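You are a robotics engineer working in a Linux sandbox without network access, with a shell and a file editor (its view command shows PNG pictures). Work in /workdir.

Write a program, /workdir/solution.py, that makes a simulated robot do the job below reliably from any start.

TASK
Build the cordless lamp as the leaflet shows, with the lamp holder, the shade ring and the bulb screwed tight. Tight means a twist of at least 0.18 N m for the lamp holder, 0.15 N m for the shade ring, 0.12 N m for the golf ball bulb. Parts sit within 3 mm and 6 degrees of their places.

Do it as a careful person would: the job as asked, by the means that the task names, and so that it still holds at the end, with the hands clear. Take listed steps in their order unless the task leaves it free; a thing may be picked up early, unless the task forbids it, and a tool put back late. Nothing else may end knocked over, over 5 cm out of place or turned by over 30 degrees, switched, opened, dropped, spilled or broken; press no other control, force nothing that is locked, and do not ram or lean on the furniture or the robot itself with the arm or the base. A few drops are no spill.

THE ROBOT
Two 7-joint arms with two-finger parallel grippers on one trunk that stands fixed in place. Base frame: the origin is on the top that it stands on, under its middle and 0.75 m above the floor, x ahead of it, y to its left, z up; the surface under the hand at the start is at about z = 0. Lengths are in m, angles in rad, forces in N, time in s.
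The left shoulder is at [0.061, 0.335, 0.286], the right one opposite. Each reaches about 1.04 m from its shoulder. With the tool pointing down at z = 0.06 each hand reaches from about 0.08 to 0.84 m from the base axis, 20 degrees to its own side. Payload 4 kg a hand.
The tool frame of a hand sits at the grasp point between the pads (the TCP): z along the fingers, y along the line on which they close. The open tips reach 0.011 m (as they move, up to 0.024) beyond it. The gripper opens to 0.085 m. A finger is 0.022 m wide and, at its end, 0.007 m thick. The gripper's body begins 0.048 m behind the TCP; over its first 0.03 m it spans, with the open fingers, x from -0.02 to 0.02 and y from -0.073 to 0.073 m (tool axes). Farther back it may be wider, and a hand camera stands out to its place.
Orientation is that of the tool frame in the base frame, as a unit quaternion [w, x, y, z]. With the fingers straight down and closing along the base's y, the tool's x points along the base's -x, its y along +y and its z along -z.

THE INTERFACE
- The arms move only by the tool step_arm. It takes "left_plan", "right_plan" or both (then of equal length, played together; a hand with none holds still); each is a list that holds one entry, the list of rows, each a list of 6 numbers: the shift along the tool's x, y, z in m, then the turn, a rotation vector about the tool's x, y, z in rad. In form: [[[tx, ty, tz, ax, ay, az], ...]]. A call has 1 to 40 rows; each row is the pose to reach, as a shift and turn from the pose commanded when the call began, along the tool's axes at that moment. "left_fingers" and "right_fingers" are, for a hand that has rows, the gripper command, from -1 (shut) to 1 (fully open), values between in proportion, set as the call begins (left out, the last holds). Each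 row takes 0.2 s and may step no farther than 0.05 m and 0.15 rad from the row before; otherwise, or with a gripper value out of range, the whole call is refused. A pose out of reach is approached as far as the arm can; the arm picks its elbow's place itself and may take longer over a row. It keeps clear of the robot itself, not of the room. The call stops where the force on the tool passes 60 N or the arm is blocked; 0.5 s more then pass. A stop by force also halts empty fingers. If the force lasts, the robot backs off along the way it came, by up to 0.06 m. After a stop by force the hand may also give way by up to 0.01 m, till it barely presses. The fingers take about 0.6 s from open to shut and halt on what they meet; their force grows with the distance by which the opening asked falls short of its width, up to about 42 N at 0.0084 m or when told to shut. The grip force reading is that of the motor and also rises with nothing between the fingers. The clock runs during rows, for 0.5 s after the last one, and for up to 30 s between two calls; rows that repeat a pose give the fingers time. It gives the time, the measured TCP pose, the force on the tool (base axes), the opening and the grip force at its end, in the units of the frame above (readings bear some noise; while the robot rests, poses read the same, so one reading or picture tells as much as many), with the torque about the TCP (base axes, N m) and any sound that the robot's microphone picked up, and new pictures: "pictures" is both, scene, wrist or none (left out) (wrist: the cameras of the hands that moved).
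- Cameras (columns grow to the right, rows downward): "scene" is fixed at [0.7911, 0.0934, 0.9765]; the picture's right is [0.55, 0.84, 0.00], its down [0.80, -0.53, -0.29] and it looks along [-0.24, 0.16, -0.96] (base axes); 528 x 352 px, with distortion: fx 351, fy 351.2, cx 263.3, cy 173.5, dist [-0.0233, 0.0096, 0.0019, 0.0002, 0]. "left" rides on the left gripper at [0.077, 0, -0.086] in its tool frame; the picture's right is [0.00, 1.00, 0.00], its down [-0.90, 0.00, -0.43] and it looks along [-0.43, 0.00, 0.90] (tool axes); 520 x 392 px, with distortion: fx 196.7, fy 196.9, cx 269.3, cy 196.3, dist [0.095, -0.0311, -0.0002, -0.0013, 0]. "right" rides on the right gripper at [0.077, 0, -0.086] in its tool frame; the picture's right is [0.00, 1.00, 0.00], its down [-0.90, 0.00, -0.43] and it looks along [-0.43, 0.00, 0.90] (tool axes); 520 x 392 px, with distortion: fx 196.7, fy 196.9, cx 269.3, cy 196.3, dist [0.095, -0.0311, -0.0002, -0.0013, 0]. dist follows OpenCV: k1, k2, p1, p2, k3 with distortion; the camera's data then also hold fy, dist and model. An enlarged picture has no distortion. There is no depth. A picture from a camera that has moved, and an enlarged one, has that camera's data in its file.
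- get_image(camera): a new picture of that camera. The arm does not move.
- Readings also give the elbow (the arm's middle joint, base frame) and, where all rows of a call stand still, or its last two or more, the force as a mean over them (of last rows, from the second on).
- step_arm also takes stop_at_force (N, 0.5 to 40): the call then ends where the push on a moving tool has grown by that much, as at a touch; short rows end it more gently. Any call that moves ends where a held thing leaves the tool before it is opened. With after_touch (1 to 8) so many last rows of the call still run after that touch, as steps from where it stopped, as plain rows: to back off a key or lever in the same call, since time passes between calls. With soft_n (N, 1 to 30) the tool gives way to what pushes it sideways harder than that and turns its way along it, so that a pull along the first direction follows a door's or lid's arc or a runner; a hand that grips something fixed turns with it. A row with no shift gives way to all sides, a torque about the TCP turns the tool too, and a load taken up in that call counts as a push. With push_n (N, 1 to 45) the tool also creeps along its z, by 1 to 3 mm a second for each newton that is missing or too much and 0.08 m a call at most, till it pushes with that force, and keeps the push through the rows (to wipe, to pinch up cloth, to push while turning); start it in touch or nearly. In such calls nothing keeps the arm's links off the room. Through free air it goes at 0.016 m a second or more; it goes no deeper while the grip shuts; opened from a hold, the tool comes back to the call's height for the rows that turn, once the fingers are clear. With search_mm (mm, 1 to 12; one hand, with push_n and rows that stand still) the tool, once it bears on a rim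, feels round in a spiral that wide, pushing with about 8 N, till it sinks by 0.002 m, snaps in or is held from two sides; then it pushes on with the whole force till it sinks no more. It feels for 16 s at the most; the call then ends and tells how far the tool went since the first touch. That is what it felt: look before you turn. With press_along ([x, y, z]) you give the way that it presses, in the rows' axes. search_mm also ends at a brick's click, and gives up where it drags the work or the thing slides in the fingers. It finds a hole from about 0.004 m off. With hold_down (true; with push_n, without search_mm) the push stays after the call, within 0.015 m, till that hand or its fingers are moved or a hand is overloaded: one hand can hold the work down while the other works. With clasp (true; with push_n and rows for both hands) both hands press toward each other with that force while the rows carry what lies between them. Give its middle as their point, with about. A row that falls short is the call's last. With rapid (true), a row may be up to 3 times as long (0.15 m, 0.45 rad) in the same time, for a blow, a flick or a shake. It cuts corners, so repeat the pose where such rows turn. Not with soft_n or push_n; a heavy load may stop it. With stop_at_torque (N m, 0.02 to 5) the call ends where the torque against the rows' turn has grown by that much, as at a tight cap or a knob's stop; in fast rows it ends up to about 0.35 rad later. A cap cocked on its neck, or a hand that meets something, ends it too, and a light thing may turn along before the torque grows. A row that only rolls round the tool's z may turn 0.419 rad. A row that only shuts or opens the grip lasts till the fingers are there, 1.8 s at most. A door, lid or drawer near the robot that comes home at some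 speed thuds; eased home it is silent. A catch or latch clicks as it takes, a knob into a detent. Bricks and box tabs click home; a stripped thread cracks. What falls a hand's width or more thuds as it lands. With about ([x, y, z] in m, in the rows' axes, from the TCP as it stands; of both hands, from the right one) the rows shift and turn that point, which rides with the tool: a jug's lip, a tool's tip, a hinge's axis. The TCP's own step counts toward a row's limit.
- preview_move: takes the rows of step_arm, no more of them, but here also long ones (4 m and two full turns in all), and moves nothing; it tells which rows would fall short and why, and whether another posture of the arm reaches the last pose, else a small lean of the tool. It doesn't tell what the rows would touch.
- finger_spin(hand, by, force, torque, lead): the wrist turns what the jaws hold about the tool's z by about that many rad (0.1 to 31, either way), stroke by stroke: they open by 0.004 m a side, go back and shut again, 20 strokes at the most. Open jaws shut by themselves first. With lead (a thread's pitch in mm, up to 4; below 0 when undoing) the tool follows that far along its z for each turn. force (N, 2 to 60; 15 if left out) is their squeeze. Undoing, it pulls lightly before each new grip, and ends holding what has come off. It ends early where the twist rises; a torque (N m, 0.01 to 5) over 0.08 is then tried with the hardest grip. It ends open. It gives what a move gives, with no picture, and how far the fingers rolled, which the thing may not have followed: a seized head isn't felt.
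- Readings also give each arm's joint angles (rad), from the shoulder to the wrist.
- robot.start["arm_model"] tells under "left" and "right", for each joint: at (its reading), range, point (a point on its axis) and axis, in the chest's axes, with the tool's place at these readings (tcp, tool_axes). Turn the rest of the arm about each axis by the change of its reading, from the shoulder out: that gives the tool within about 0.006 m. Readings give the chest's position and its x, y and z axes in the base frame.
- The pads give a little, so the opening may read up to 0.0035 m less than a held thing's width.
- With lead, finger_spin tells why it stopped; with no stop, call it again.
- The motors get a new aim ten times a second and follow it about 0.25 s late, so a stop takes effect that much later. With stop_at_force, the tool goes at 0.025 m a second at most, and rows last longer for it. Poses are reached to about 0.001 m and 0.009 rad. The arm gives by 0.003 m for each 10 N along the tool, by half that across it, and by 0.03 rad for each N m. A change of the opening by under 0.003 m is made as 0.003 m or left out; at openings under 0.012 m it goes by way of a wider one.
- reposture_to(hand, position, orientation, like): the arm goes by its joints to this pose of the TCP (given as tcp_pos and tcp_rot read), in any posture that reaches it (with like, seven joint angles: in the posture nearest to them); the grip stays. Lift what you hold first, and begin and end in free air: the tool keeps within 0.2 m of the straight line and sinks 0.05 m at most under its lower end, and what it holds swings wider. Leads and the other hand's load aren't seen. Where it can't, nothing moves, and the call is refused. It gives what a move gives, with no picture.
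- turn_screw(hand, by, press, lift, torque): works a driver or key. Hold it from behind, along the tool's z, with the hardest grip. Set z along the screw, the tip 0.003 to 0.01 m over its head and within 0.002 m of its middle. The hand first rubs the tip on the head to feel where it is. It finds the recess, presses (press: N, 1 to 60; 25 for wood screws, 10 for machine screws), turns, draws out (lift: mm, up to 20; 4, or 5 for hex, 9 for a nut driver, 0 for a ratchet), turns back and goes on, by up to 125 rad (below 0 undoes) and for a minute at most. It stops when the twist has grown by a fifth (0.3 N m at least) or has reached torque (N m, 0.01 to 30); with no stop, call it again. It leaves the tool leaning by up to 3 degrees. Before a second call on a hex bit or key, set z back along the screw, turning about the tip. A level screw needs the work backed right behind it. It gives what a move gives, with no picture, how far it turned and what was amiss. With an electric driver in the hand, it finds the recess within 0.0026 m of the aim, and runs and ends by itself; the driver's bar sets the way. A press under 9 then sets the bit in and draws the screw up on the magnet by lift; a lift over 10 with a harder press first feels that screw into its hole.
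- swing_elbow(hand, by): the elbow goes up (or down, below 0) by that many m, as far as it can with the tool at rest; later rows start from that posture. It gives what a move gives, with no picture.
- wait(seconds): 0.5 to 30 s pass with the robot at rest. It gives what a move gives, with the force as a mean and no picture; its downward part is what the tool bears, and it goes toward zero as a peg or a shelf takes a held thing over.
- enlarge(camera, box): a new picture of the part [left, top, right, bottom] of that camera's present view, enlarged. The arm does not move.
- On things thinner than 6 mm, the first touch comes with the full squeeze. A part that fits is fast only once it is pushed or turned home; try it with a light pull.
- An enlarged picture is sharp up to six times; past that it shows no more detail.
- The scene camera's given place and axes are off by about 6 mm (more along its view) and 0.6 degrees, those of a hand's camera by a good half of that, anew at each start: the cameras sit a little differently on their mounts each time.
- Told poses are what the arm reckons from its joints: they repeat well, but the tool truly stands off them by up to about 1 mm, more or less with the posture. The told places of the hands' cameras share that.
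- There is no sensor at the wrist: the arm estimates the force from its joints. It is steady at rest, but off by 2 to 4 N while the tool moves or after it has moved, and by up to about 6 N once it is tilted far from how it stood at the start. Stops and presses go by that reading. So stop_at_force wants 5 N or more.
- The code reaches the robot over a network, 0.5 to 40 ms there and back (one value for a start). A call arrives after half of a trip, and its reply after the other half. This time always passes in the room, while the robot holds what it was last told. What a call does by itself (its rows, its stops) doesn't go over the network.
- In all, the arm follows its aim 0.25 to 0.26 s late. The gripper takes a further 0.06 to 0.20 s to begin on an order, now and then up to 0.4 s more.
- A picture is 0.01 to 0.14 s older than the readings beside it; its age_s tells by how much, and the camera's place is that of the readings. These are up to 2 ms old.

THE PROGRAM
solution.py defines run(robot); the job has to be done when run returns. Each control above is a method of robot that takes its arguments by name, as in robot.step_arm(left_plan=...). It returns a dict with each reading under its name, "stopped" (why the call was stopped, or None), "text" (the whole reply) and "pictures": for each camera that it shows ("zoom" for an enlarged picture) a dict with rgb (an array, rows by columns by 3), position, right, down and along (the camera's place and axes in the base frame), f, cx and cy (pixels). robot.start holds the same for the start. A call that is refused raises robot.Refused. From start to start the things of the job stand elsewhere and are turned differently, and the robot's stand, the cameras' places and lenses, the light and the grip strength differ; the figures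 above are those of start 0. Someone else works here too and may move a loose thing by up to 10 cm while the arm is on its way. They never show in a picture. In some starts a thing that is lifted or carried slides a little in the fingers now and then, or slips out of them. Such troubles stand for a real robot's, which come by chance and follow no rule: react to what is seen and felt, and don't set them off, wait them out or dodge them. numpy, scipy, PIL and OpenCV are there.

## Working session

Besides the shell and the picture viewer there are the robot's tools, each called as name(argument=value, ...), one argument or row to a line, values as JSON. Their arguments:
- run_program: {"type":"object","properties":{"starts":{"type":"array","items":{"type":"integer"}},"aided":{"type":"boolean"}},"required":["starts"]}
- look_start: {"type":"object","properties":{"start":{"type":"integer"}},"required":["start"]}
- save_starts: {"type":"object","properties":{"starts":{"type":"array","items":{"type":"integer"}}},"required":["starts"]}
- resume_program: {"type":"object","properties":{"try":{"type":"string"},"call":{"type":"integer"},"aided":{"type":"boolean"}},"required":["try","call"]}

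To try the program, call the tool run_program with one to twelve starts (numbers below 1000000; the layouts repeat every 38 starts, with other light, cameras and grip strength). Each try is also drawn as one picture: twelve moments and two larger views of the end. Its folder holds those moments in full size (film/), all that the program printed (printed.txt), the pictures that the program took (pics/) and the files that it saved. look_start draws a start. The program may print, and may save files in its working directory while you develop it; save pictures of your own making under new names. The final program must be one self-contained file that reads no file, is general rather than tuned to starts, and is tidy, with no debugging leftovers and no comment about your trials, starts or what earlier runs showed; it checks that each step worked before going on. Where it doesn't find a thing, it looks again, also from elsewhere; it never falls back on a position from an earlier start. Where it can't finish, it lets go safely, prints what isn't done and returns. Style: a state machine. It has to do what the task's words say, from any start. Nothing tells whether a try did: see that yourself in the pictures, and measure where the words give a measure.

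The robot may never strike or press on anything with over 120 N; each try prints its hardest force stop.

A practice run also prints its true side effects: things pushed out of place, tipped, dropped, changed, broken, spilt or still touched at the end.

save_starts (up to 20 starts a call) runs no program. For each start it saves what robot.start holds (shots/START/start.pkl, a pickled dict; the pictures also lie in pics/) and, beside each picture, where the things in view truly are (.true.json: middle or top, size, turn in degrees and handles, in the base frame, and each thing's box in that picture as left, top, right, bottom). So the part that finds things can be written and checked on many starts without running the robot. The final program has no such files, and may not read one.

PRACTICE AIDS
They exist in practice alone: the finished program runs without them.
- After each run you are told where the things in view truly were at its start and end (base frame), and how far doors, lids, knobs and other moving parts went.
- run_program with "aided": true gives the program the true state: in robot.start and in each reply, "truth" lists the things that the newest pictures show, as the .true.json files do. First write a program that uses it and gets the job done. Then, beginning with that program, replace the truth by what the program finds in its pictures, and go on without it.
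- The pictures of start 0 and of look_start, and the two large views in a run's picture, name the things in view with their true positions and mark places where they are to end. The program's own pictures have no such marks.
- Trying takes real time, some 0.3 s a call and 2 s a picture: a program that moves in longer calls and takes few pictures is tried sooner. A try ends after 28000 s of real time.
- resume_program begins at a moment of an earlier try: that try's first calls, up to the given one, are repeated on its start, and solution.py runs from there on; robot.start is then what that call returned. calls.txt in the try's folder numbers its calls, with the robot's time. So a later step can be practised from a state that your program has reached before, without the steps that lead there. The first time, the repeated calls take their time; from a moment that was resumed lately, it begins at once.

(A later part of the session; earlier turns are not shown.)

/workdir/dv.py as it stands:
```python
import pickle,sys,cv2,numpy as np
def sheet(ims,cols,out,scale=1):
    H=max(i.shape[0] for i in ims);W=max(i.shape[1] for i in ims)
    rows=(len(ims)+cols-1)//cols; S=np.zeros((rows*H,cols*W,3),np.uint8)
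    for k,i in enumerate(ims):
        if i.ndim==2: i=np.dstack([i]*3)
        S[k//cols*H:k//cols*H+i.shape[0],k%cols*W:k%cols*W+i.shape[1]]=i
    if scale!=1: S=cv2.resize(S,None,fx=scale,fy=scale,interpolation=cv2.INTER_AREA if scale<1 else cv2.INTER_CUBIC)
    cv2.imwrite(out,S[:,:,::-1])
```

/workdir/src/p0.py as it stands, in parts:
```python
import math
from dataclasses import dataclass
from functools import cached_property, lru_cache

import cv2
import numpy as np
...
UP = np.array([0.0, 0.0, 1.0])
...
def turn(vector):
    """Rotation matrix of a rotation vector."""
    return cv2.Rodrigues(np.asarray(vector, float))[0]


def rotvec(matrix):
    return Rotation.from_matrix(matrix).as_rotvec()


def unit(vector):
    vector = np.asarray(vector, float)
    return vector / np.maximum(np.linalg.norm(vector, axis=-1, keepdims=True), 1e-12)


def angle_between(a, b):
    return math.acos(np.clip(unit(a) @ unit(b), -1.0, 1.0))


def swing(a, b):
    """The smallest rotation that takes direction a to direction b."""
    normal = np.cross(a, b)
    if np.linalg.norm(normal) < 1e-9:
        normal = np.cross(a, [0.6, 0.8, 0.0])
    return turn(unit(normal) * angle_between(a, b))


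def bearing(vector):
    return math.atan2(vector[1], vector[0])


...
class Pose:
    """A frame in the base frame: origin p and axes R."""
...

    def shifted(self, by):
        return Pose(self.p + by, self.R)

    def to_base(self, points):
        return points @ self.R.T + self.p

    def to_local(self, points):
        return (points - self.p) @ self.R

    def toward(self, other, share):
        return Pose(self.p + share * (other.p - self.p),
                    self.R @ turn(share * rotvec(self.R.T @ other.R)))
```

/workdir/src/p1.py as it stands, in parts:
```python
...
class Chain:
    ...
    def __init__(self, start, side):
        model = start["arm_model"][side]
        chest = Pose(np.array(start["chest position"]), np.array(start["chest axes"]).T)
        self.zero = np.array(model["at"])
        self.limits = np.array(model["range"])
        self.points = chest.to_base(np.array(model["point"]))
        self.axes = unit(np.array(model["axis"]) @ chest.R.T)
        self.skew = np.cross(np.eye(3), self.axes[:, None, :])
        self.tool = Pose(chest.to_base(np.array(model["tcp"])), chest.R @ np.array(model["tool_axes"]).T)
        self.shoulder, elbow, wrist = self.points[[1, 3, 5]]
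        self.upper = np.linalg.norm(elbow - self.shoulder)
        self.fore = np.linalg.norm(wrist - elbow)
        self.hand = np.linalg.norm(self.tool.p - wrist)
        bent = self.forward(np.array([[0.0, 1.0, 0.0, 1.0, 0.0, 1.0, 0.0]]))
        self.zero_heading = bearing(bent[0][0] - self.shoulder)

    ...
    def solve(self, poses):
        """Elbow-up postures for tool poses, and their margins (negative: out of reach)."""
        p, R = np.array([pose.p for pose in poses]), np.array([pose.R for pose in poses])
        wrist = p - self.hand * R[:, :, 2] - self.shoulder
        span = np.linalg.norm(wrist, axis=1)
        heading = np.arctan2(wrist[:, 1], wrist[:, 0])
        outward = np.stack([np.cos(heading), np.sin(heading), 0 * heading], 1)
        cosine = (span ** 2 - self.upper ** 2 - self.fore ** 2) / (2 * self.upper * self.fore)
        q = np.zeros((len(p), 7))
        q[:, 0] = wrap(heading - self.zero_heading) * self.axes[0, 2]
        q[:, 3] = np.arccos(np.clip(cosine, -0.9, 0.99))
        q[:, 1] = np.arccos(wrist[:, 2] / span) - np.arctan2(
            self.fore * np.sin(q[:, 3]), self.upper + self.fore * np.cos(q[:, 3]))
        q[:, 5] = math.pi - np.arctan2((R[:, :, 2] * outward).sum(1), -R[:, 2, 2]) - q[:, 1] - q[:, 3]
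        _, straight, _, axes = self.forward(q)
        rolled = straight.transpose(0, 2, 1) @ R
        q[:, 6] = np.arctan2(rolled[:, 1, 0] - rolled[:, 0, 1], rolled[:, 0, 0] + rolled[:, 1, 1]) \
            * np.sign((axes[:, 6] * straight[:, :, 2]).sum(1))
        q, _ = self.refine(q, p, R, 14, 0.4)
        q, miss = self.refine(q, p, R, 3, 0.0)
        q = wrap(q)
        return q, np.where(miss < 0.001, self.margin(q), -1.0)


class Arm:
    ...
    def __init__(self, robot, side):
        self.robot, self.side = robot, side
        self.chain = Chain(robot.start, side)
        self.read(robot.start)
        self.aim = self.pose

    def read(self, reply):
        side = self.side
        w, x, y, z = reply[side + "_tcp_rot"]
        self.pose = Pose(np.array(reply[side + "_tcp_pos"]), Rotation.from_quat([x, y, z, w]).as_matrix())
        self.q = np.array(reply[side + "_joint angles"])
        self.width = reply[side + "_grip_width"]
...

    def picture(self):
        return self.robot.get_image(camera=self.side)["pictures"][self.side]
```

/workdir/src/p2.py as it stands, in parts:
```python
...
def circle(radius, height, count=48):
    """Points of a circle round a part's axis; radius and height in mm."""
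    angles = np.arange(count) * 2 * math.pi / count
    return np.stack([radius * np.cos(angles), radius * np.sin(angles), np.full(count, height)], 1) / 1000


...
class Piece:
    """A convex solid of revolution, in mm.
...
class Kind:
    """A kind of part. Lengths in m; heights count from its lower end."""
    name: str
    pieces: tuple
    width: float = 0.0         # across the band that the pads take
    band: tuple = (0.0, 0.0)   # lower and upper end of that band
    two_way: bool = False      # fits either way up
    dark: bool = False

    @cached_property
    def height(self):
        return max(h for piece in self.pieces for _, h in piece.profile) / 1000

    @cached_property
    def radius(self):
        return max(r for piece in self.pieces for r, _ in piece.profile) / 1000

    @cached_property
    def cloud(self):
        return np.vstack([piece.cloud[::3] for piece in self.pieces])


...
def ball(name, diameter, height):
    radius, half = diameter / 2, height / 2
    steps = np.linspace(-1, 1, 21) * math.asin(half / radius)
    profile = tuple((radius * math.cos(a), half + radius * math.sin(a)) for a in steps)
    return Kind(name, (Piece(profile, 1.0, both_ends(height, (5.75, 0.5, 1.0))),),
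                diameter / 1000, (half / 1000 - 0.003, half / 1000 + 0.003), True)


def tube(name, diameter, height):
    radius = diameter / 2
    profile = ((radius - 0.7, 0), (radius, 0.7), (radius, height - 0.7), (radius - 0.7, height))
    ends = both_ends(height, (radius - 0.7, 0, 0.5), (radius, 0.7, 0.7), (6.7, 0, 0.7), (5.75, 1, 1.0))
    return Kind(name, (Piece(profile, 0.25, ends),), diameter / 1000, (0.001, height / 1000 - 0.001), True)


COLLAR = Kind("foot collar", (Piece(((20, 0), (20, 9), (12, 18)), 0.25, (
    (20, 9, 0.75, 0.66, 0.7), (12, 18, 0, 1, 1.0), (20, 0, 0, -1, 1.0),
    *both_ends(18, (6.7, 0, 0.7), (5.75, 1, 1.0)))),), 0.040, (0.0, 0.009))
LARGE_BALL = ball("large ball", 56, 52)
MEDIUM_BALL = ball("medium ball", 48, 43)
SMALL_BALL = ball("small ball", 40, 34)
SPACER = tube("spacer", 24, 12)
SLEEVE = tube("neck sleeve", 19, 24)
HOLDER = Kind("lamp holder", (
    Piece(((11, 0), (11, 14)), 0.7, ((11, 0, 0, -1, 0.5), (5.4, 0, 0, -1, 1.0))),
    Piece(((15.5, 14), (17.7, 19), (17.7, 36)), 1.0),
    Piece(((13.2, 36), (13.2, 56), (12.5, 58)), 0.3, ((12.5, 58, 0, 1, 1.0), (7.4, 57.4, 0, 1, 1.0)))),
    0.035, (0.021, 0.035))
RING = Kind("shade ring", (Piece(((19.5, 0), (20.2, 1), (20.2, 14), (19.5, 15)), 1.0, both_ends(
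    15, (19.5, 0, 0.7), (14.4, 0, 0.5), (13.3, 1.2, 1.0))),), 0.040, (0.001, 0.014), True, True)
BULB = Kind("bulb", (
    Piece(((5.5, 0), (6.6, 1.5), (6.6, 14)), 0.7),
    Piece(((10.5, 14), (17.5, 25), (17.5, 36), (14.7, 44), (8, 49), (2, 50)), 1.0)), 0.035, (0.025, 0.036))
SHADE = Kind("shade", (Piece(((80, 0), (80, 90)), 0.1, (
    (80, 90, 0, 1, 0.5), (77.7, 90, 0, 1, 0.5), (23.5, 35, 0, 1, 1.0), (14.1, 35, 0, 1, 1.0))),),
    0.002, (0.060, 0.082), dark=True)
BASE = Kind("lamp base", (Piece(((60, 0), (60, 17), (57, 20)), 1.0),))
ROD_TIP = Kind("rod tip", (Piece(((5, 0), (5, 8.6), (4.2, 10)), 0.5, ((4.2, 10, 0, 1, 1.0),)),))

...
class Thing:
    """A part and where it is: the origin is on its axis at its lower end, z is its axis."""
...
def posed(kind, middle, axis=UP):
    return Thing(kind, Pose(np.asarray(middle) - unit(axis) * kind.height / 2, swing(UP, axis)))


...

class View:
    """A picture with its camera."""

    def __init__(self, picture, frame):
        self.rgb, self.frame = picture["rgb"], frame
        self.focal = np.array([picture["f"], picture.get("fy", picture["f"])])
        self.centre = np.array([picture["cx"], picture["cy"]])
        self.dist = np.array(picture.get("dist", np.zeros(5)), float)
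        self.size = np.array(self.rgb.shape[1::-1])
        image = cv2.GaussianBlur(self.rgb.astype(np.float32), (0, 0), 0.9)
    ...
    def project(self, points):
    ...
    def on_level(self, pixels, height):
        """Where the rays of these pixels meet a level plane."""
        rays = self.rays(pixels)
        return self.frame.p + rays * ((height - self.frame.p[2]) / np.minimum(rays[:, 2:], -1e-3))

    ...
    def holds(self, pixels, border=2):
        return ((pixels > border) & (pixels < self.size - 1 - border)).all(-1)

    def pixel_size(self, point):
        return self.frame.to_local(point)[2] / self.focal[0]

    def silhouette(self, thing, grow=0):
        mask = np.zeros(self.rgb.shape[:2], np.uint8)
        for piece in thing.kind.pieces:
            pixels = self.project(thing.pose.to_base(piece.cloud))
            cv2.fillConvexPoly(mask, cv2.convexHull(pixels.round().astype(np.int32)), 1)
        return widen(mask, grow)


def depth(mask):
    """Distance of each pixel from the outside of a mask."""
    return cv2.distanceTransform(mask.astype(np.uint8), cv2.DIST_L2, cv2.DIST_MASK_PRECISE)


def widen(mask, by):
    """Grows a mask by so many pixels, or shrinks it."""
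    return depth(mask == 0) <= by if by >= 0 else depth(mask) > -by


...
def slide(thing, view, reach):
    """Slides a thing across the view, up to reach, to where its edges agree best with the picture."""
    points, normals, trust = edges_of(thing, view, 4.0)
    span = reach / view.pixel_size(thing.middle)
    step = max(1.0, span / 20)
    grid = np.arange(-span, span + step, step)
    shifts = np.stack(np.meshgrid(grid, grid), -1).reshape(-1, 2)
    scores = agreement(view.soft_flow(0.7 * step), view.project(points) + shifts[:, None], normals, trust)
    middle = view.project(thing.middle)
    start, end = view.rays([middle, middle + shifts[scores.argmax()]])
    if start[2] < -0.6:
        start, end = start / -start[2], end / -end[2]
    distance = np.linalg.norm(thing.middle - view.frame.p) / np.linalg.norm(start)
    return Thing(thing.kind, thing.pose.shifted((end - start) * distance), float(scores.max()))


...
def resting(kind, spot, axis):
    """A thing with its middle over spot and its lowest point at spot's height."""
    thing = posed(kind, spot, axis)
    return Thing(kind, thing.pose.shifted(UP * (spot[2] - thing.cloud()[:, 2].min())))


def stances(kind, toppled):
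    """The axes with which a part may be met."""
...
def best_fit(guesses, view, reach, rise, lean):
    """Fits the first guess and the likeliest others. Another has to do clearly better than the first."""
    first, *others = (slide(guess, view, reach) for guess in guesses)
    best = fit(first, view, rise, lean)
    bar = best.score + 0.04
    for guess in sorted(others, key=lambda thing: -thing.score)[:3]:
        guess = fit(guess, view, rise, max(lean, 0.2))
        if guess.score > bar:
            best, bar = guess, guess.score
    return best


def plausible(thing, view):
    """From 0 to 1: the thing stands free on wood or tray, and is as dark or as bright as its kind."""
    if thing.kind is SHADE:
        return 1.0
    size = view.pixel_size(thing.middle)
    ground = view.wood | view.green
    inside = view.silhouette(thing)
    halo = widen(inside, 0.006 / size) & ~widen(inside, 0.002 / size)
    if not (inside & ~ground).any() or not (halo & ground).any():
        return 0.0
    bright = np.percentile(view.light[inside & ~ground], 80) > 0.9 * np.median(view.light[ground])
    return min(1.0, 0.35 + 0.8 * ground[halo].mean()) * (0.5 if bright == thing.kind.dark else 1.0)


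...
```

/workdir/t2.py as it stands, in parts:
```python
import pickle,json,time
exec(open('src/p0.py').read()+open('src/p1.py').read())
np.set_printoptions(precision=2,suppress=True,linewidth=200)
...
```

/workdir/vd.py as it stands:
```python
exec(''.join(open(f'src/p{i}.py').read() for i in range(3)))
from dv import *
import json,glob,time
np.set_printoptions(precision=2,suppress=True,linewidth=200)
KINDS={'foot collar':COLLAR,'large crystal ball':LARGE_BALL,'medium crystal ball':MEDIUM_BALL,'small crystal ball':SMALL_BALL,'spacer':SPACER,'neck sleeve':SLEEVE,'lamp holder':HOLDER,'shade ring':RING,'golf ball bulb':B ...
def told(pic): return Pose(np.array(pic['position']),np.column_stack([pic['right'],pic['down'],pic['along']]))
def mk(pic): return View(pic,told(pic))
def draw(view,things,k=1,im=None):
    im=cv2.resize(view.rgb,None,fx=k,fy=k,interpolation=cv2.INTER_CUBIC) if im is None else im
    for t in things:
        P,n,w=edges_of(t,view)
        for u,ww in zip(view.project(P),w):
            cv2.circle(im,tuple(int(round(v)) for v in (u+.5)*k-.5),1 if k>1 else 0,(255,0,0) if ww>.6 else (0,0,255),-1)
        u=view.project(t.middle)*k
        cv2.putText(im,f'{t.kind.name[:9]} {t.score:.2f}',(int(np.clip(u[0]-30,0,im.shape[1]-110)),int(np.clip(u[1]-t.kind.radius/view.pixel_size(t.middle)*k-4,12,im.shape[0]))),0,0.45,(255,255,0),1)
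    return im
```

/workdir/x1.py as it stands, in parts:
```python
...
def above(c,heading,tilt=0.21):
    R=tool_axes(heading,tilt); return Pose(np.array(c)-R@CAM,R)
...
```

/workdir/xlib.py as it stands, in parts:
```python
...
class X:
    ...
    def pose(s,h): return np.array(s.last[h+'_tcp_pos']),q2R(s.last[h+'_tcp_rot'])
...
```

View /workdir/v/a.png

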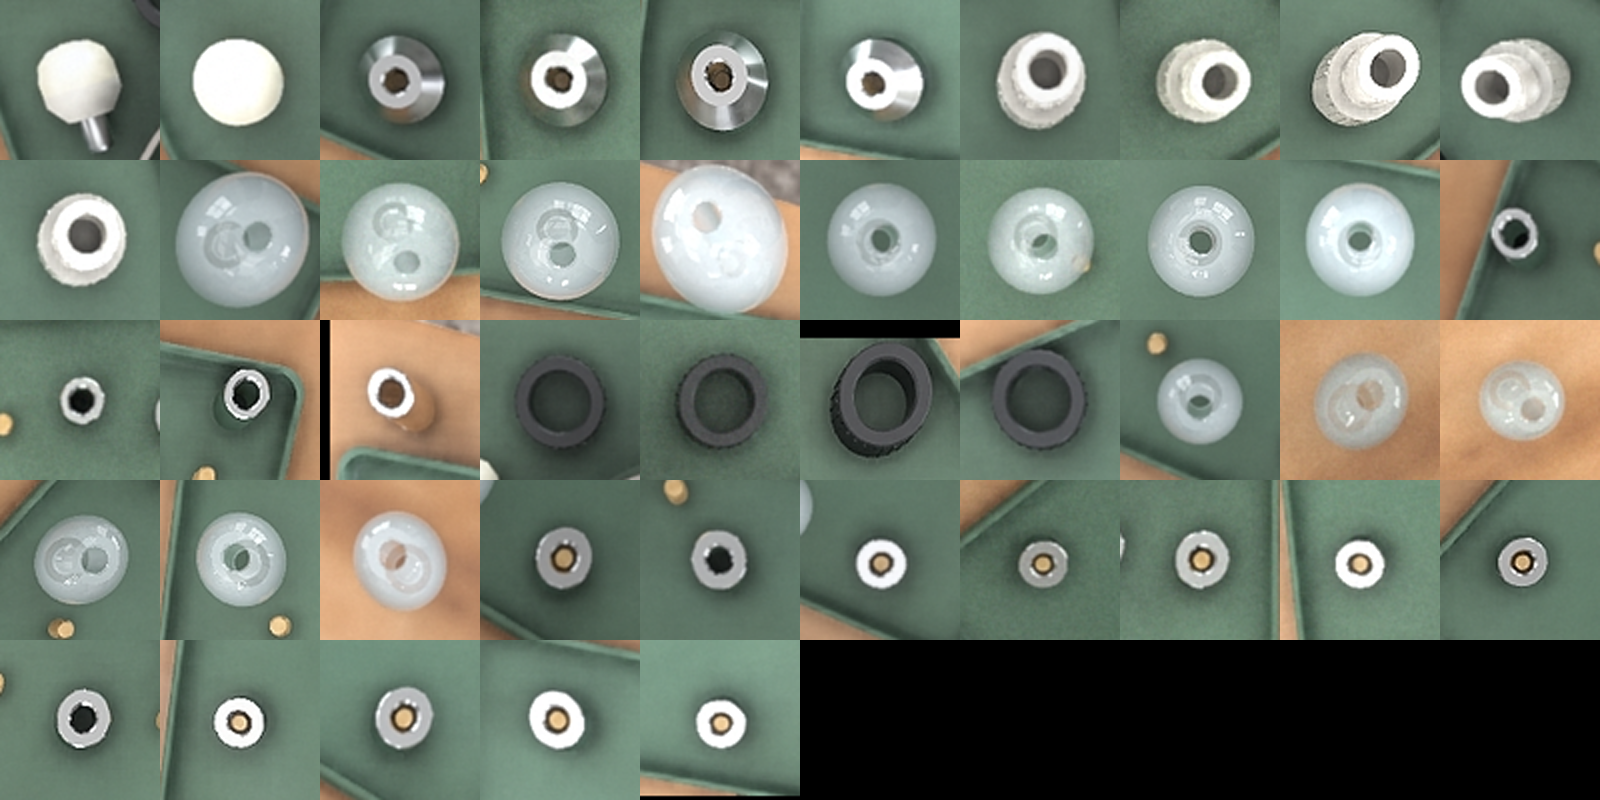

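```bash
cd /workdir && cp -r src old/src_a && python3 - <<'E'
import re
s=open('src/p0.py').read()
s=s.replace('''    def shifted(self, by):''','''    def __matmul__(self, inner):
        return Pose(self.to_base(inner.p), self.R @ inner.R)

    @property
    def inverse(self):
        return Pose(-self.p @ self.R, self.R.T)

    def shifted(self, by):''')
s=s.replace('''                    self.R @ turn(share * rotvec(self.R.T @ other.R)))
''','''                    self.R @ turn(share * rotvec(self.R.T @ other.R)))


def spun(angle):
    """A turn about z, as a frame."""
    return Pose(np.zeros(3), turn(UP * angle))


def level(point, height):
    """The point at this height over another."""
    return np.array([point[0], point[1], height])


def span(a, b):
    """Distance of two points as seen from above."""
    return math.hypot(a[0] - b[0], a[1] - b[1])
''')
s=s.replace('''from dataclasses import dataclass
''','''from collections import Counter
from dataclasses import dataclass
from enum import Enum, auto
''').replace('''from functools import cached_property, lru_cache
''','''from functools import cached_property, lru_cache
from itertools import product
''')
open('src/p0.py','w').write(s)

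s=open('src/p1.py').read()
s=s.replace("span = np.linalg.norm(wrist, axis=1)","reach = np.linalg.norm(wrist, axis=1)").replace("(span ** 2 - self.upper","(reach ** 2 - self.upper").replace("wrist[:, 2] / span)","wrist[:, 2] / reach)")
s=s.replace('''        self.limits = np.array(model["range"])
''','''        self.limits = np.array(model["range"])
        self.limits[3, 0] = 0.25  # a nearly straight elbow leaves no reach to spare
''')
s=s[:s.index("    def picture(self):")]+'''    def raise_elbow(self):
        self.read(self.robot.swing_elbow(hand=self.side, by=0.3))
        self.aim = self.pose

    def look(self, point=None, half=0.0):
        """A picture of the hand's camera; with a point, enlarged to show so much round it."""
        if point is None:
            picture = self.robot.get_image(camera=self.side)["pictures"][self.side]
        else:
            lens = self.lens
            point = lens.frame.to_base((self.pose @ self.mount @ self.mount_error).to_local(point))
            extent = np.clip(half / lens.pixel_size(point) / lens.size[1], 1 / 12, 0.49) * lens.size
            middle = np.clip(lens.project(point), extent, lens.size - extent)
            box = np.r_[middle - extent, middle + extent].round().astype(int).tolist()
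            picture = self.robot.enlarge(camera=self.side, box=box)["pictures"]["zoom"]
        told = camera_frame(picture)
        self.pose = told @ self.mount.inverse
        return View(picture, told @ self.mount_error)
'''
s=s.replace('''        self.aim = self.pose

    def read(self, reply):''','''        self.aim = self.pose
        picture = robot.start["pictures"][side]
        self.lens = View(picture, camera_frame(picture))
        self.mount = self.pose.inverse @ self.lens.frame
        self.mount_error = spun(0.0)

    def read(self, reply):''')
open('src/p1.py','w').write(s)

s=open('src/p2.py').read()
s=s.replace('''    width: float = 0.0         # across the band that the pads take
    band: tuple = (0.0, 0.0)   # lower and upper end of that band
    two_way: bool = False      # fits either way up
    dark: bool = False
''','''    width: float = 0.0     # where the pads take it
    waist: float = 0.0     # the best height for the pads' middle
    ledge: float = 0.0     # the pads have to reach down to here
    tones: tuple = ()      # ranges of its dim and its middling brightness, relative to the table's
    two_way: bool = False  # fits either way up
''')
s=s.replace('''diameter / 1000, (half / 1000 - 0.003, half / 1000 + 0.003), True)''','''diameter / 1000, half / 1000, half / 1000 - 0.004, ((0.8, 1.2), (1.05, 1.32)), True)''')
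s=s.replace('''    return Kind(name, (Piece(profile, 0.25, ends),), diameter / 1000, (0.001, height / 1000 - 0.001), True)''','''    return Kind(name, (Piece(profile, 0.25, ends),),
                diameter / 1000, height / 2000, height / 1000 - 0.006, ((0.0, 0.85), (0.3, 2.0)), True)''')
s=s.replace("0.040, (0.0, 0.009))","0.040, 0.005, 0.005, ((0.2, 0.75), (0.5, 1.5)))")
s=s.replace("    0.035, (0.021, 0.035))","    0.035, 0.028, 0.029, ((0.3, 1.1), (1.1, 2.0)))")
s=s.replace("(13.3, 1.2, 1.0))),), 0.040, (0.001, 0.014), True, True)","(13.3, 1.2, 1.0))),),\n    0.040, 0.013, 0.009, ((0.0, 0.45), (0.15, 0.8)), True)")
s=s.replace("(2, 50)), 1.0)), 0.035, (0.025, 0.036))","(2, 50)), 1.0)),\n    0.035, 0.031, 0.028, ((0.95, 2.0), (1.36, 2.0)))")
s=s.replace("    0.002, (0.060, 0.082), dark=True)","    0.002, 0.070, 0.068)")
s=s.replace('''    return Thing(kind, Pose(np.asarray(middle) - unit(axis) * kind.height / 2, swing(UP, axis)))''','''    """A thing with its middle and its axis given; the y of its frame is level."""
    axes = turn(UP * bearing(axis)) @ turn([0.0, angle_between(UP, axis), 0.0])
    return Thing(kind, Pose(middle - axes[:, 2] * kind.height / 2, axes))''')
s=s.replace('''class View:
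''','''def camera_frame(picture):
    axes = np.column_stack([picture["right"], picture["down"], picture["along"]])
    return Pose(np.array(picture["position"]), Rotation.from_matrix(axes).as_matrix())


class View:
''')
a=s.index("def plausible("); 
s=s[:a]+'''def ground_of(view, size):
    """Pixels of table and tray; small islands of wood, such as pegs, are left out."""
    _, labels, stats, _ = cv2.connectedComponentsWithStats(view.wood.astype(np.uint8), connectivity=4)
    return view.green | view.wood & (stats[:, cv2.CC_STAT_AREA] > (0.03 / size) ** 2)[labels]


def plausible(thing, view, ground):
    """From 0 to 1: the thing stands free on table or tray, and has the tones of its kind."""
    kind, size = thing.kind, view.pixel_size(thing.middle)
    if kind is SHADE:
        return 1.0
    inside = view.silhouette(thing)
    halo = widen(inside, 0.006 / size) & ~widen(inside, 0.002 / size)
    inside = widen(inside, -0.002 / size)
    if not inside.any() or not (halo & ground).any():
        return 0.0
    value = min(1.0, 0.35 + 0.8 * ground[halo].mean())
    light = view.light[inside]
    table = np.median((view.light / np.where(view.green, 0.67, 1.0))[ground])
    for tone, (low, high) in zip(np.percentile(light, [10, 50]), kind.tones):
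        excess = max(min(low * table, 240) - tone, tone - high * table, 0) / table
        value *= math.exp(-(excess / 0.2) ** 2)
    telling = light <= np.percentile(light, 30) if kind is RING else light >= np.percentile(light, 75)
    return value * (1 - 0.7 * (view.wood | view.green)[inside][telling].mean())


def spots(other, size):
    """Middles and half widths of the blobs of a mask."""
    other = widen(widen(other, 0.003 / size), -0.003 / size)
    _, labels, stats, _ = cv2.connectedComponentsWithStats((~other).astype(np.uint8), connectivity=4)
    other |= (stats[:, cv2.CC_STAT_AREA] < (0.034 / size) ** 2)[labels]
    deep = cv2.GaussianBlur(depth(np.pad(other, 1))[1:-1, 1:-1], (0, 0), 1.0) * size
    peaks = (deep == cv2.dilate(deep, np.ones((9, 9)))) & (deep > 0.0033) & (deep < 0.075)
    found = []
    for y, x in sorted(zip(*np.nonzero(peaks)), key=lambda at: -deep[at]):
        if all(np.hypot(x - u, y - v) * size > max(half, 0.012) for (u, v), half in found):
            found.append(((x, y), deep[y, x]))
    return found


def hull_of(mask):
    hull = np.zeros(mask.shape, np.uint8)
    if mask.any():
        cv2.fillConvexPoly(hull, cv2.convexHull(cv2.findNonZero(mask.astype(np.uint8))), 1)
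    return hull > 0


def covered(view, things, margin):
    """The pixels that these things take up."""
    mask = np.zeros(view.light.shape, bool)
    for thing in things:
        mask |= view.silhouette(thing, margin / view.pixel_size(thing.middle))
    return mask


def recognise(view, kinds, known=(), toppled=False):
    """The things of these kinds that a view from above shows beside the known ones, likeliest first."""
    size = view.pixel_size(view.on_level(view.size / 2, 0.02)[0])
    ground = ground_of(view, size)
    table = widen(hull_of(widen(ground, -0.012 / size)), 0.04 / size)
    found = []
    for pixel, half in spots(table & ~ground & ~covered(view, known, 0.004), size):
        for kind in kinds:
            expected = HUB if kind is SHADE else kind.radius
            if not 0.5 * min(expected, kind.height) < half < 1.35 * expected + 0.004:
                continue
            spot = level(view.on_level(pixel, 0.003 + min(kind.height / 2, 0.035))[0], 0.003)
            thing = best_fit([resting(kind, spot, axis) for axis in stances(kind, toppled)],
                             view, 0.014, 0.002, 0.03)
            if thing.score > 0.4 and view.holds(view.project(thing.middle), 0.01 / size):
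                thing.score *= plausible(thing, view, ground)
                found.append(thing)
    return apart(sorted((thing for thing in found if thing.score > 0.45), key=lambda thing: -thing.score))


def clutter(view, known):
    """Pegs and whatever else stands on the trays beside the known things."""
    size = view.pixel_size(view.on_level(view.size / 2, 0.02)[0])
    hidden = covered(view, known, 0.002)
    trays = widen(widen(view.green | hidden, 0.015 / size), -0.018 / size)
    return [posed(tube("peg", 2000 * half + 2, PEG_HEIGHT * 1000), view.on_level(pixel, PEG_HEIGHT / 2)[0])
            for pixel, half in spots(trays & ~view.green & ~hidden, size)]


def overlap(a, b):
    return span(a.middle, b.middle) < 0.75 * (a.kind.radius + b.kind.radius)


def apart(things):
    """Drops each thing that would stand inside an earlier one."""
    kept = []
    for thing in things:
        if not any(overlap(thing, other) for other in kept):
            kept.append(thing)
    return kept
'''
s=s.replace('''ROD_TIP = Kind(''','''HUB = 0.0235       # radius of the shade's hub
PEG_HEIGHT = 0.024
ROD_TIP = Kind(''')
s=s.replace("span = reach / view.pixel_size(thing.middle)","extent = reach / view.pixel_size(thing.middle)").replace("step = max(1.0, span / 20)","step = max(1.0, extent / 20)").replace("np.arange(-span, span + step, step)","np.arange(-extent, extent + step, step)")
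s=s.replace('''    bar = best.score + 0.04
''','''    bar = best.score + (0.0 if best.kind is BULB else 0.04)
''')
open('src/p2.py','w').write(s)
E
cat > t6.py <<'E'
from vd import *
ims=[]
ALL=[COLLAR,LARGE_BALL,MEDIUM_BALL,SMALL_BALL,SPACER,SLEEVE,HOLDER,RING,BULB,SHADE,BASE]
keep=apart
def apart(t):
    k=keep(t)
    for a in k: a.rival=max([(round(b.score,2),b.kind.name[:6]) for b in t if overlap(a,b) and b.kind is not a.kind],default='')
    return k
import vd; vd.apart=apart
for s in (0,12,21,19):
    D=pickle.load(open(f'runs/017_start{s}/data.pkl','rb'))
    for k in ('tile_lamp base','tile_lamp shade tray','tile_lamp stem tray'):
        v=mk(D[k]['pic']); t0=time.time(); f=recognise(v,ALL if 'tile' in k else [BASE]); im=draw(v,f)
        for c in clutter(v,f): cv2.circle(im,tuple(v.project(c.middle).round().astype(int).tolist()),int(c.kind.radius/v.pixel_size(c.middle)),(0,255,255),1)
        ims.append(im)
        print(s,k[10:],round(time.time()-t0,1),*[f'{t.kind.name[:6]} {t.score:.2f} {t.rival};' for t in f])
sheet(ims,4,'v/a.png')
E
python3 t6.py
```

```text
0 base 7.2 spacer 0.87 (np.float64(0.6), 'neck s'); lamp b 0.84 ;
0 shade tray 8.9 shade 0.98 ; lamp h 0.92 (np.float64(0.74), 'foot c'); bulb 0.87 ; spacer 0.65 (np.float64(0.48), 'foot c');
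0 stem tray 5.9 small  0.98 (np.float64(0.67), 'lamp h'); spacer 0.97 (np.float64(0.83), 'neck s'); large  0.97 (np.float64(0.48), 'medium'); medium 0.97 (np.float64(0.63), 'small '); spacer 0.90 (np.float64(0.68), 'foot c'); neck s 0.87 (np.float64(0.7), 'spacer'); foot c 0.76 (np.float64(0.46), 'spacer');
12 base 7.7 spacer 0.79 (np.float64(0.55), 'foot c'); small  0.76 (np.float64(0.52), 'lamp h'); lamp b 0.71 ; foot c 0.51 ;
12 shade tray 6.6 shade 0.98 ; lamp h 0.87 (np.float64(0.63), 'foot c'); small  0.80 (np.float64(0.56), 'bulb'); bulb 0.53 ;
12 stem tray 8.2 spacer 0.95 (np.float64(0.7), 'neck s'); neck s 0.92 (np.float64(0.66), 'spacer'); large  0.92 (np.float64(0.52), 'medium'); medium 0.92 (np.float64(0.55), 'small '); spacer 0.90 (np.float64(0.58), 'foot c'); foot c 0.77 (np.float64(0.48), 'spacer'); neck s 0.49 ;
21 base 3.9 small  0.96 (np.float64(0.52), 'lamp h'); spacer 0.92 (np.float64(0.64), 'foot c'); lamp b 0.82 ;
21 shade tray 4.7 shade 0.99 ; lamp h 0.88 (np.float64(0.59), 'foot c'); shade  0.53 ;
21 stem tray 11.4 small  0.97 (np.float64(0.64), 'lamp h'); medium 0.97 (np.float64(0.63), 'small '); large  0.96 (np.float64(0.62), 'medium'); spacer 0.96 (np.float64(0.74), 'neck s'); spacer 0.92 (np.float64(0.65), 'foot c'); neck s 0.90 (np.float64(0.68), 'spacer'); foot c 0.77 ; lamp b 0.52 ;
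19 base 5.3 lamp b 0.93 ; small  0.93 (np.float64(0.68), 'bulb'); lamp h 0.91 (np.float64(0.64), 'foot c'); spacer 0.83 (np.float64(0.62), 'foot c');
19 shade tray 9.5 bulb 0.99 ; shade 0.96 ; lamp h 0.90 (np.float64(0.77), 'foot c'); small  0.54 ;
19 stem tray 9.1 medium 0.97 (np.float64(0.55), 'small '); spacer 0.96 (np.float64(0.71), 'foot c'); spacer 0.93 (np.float64(0.69), 'foot c'); neck s 0.89 (np.float64(0.72), 'spacer'); foot c 0.77 (np.float64(0.5), 'spacer'); large  0.76 ; neck s 0.62 ; neck s 0.57 ; neck s 0.50 ;
```

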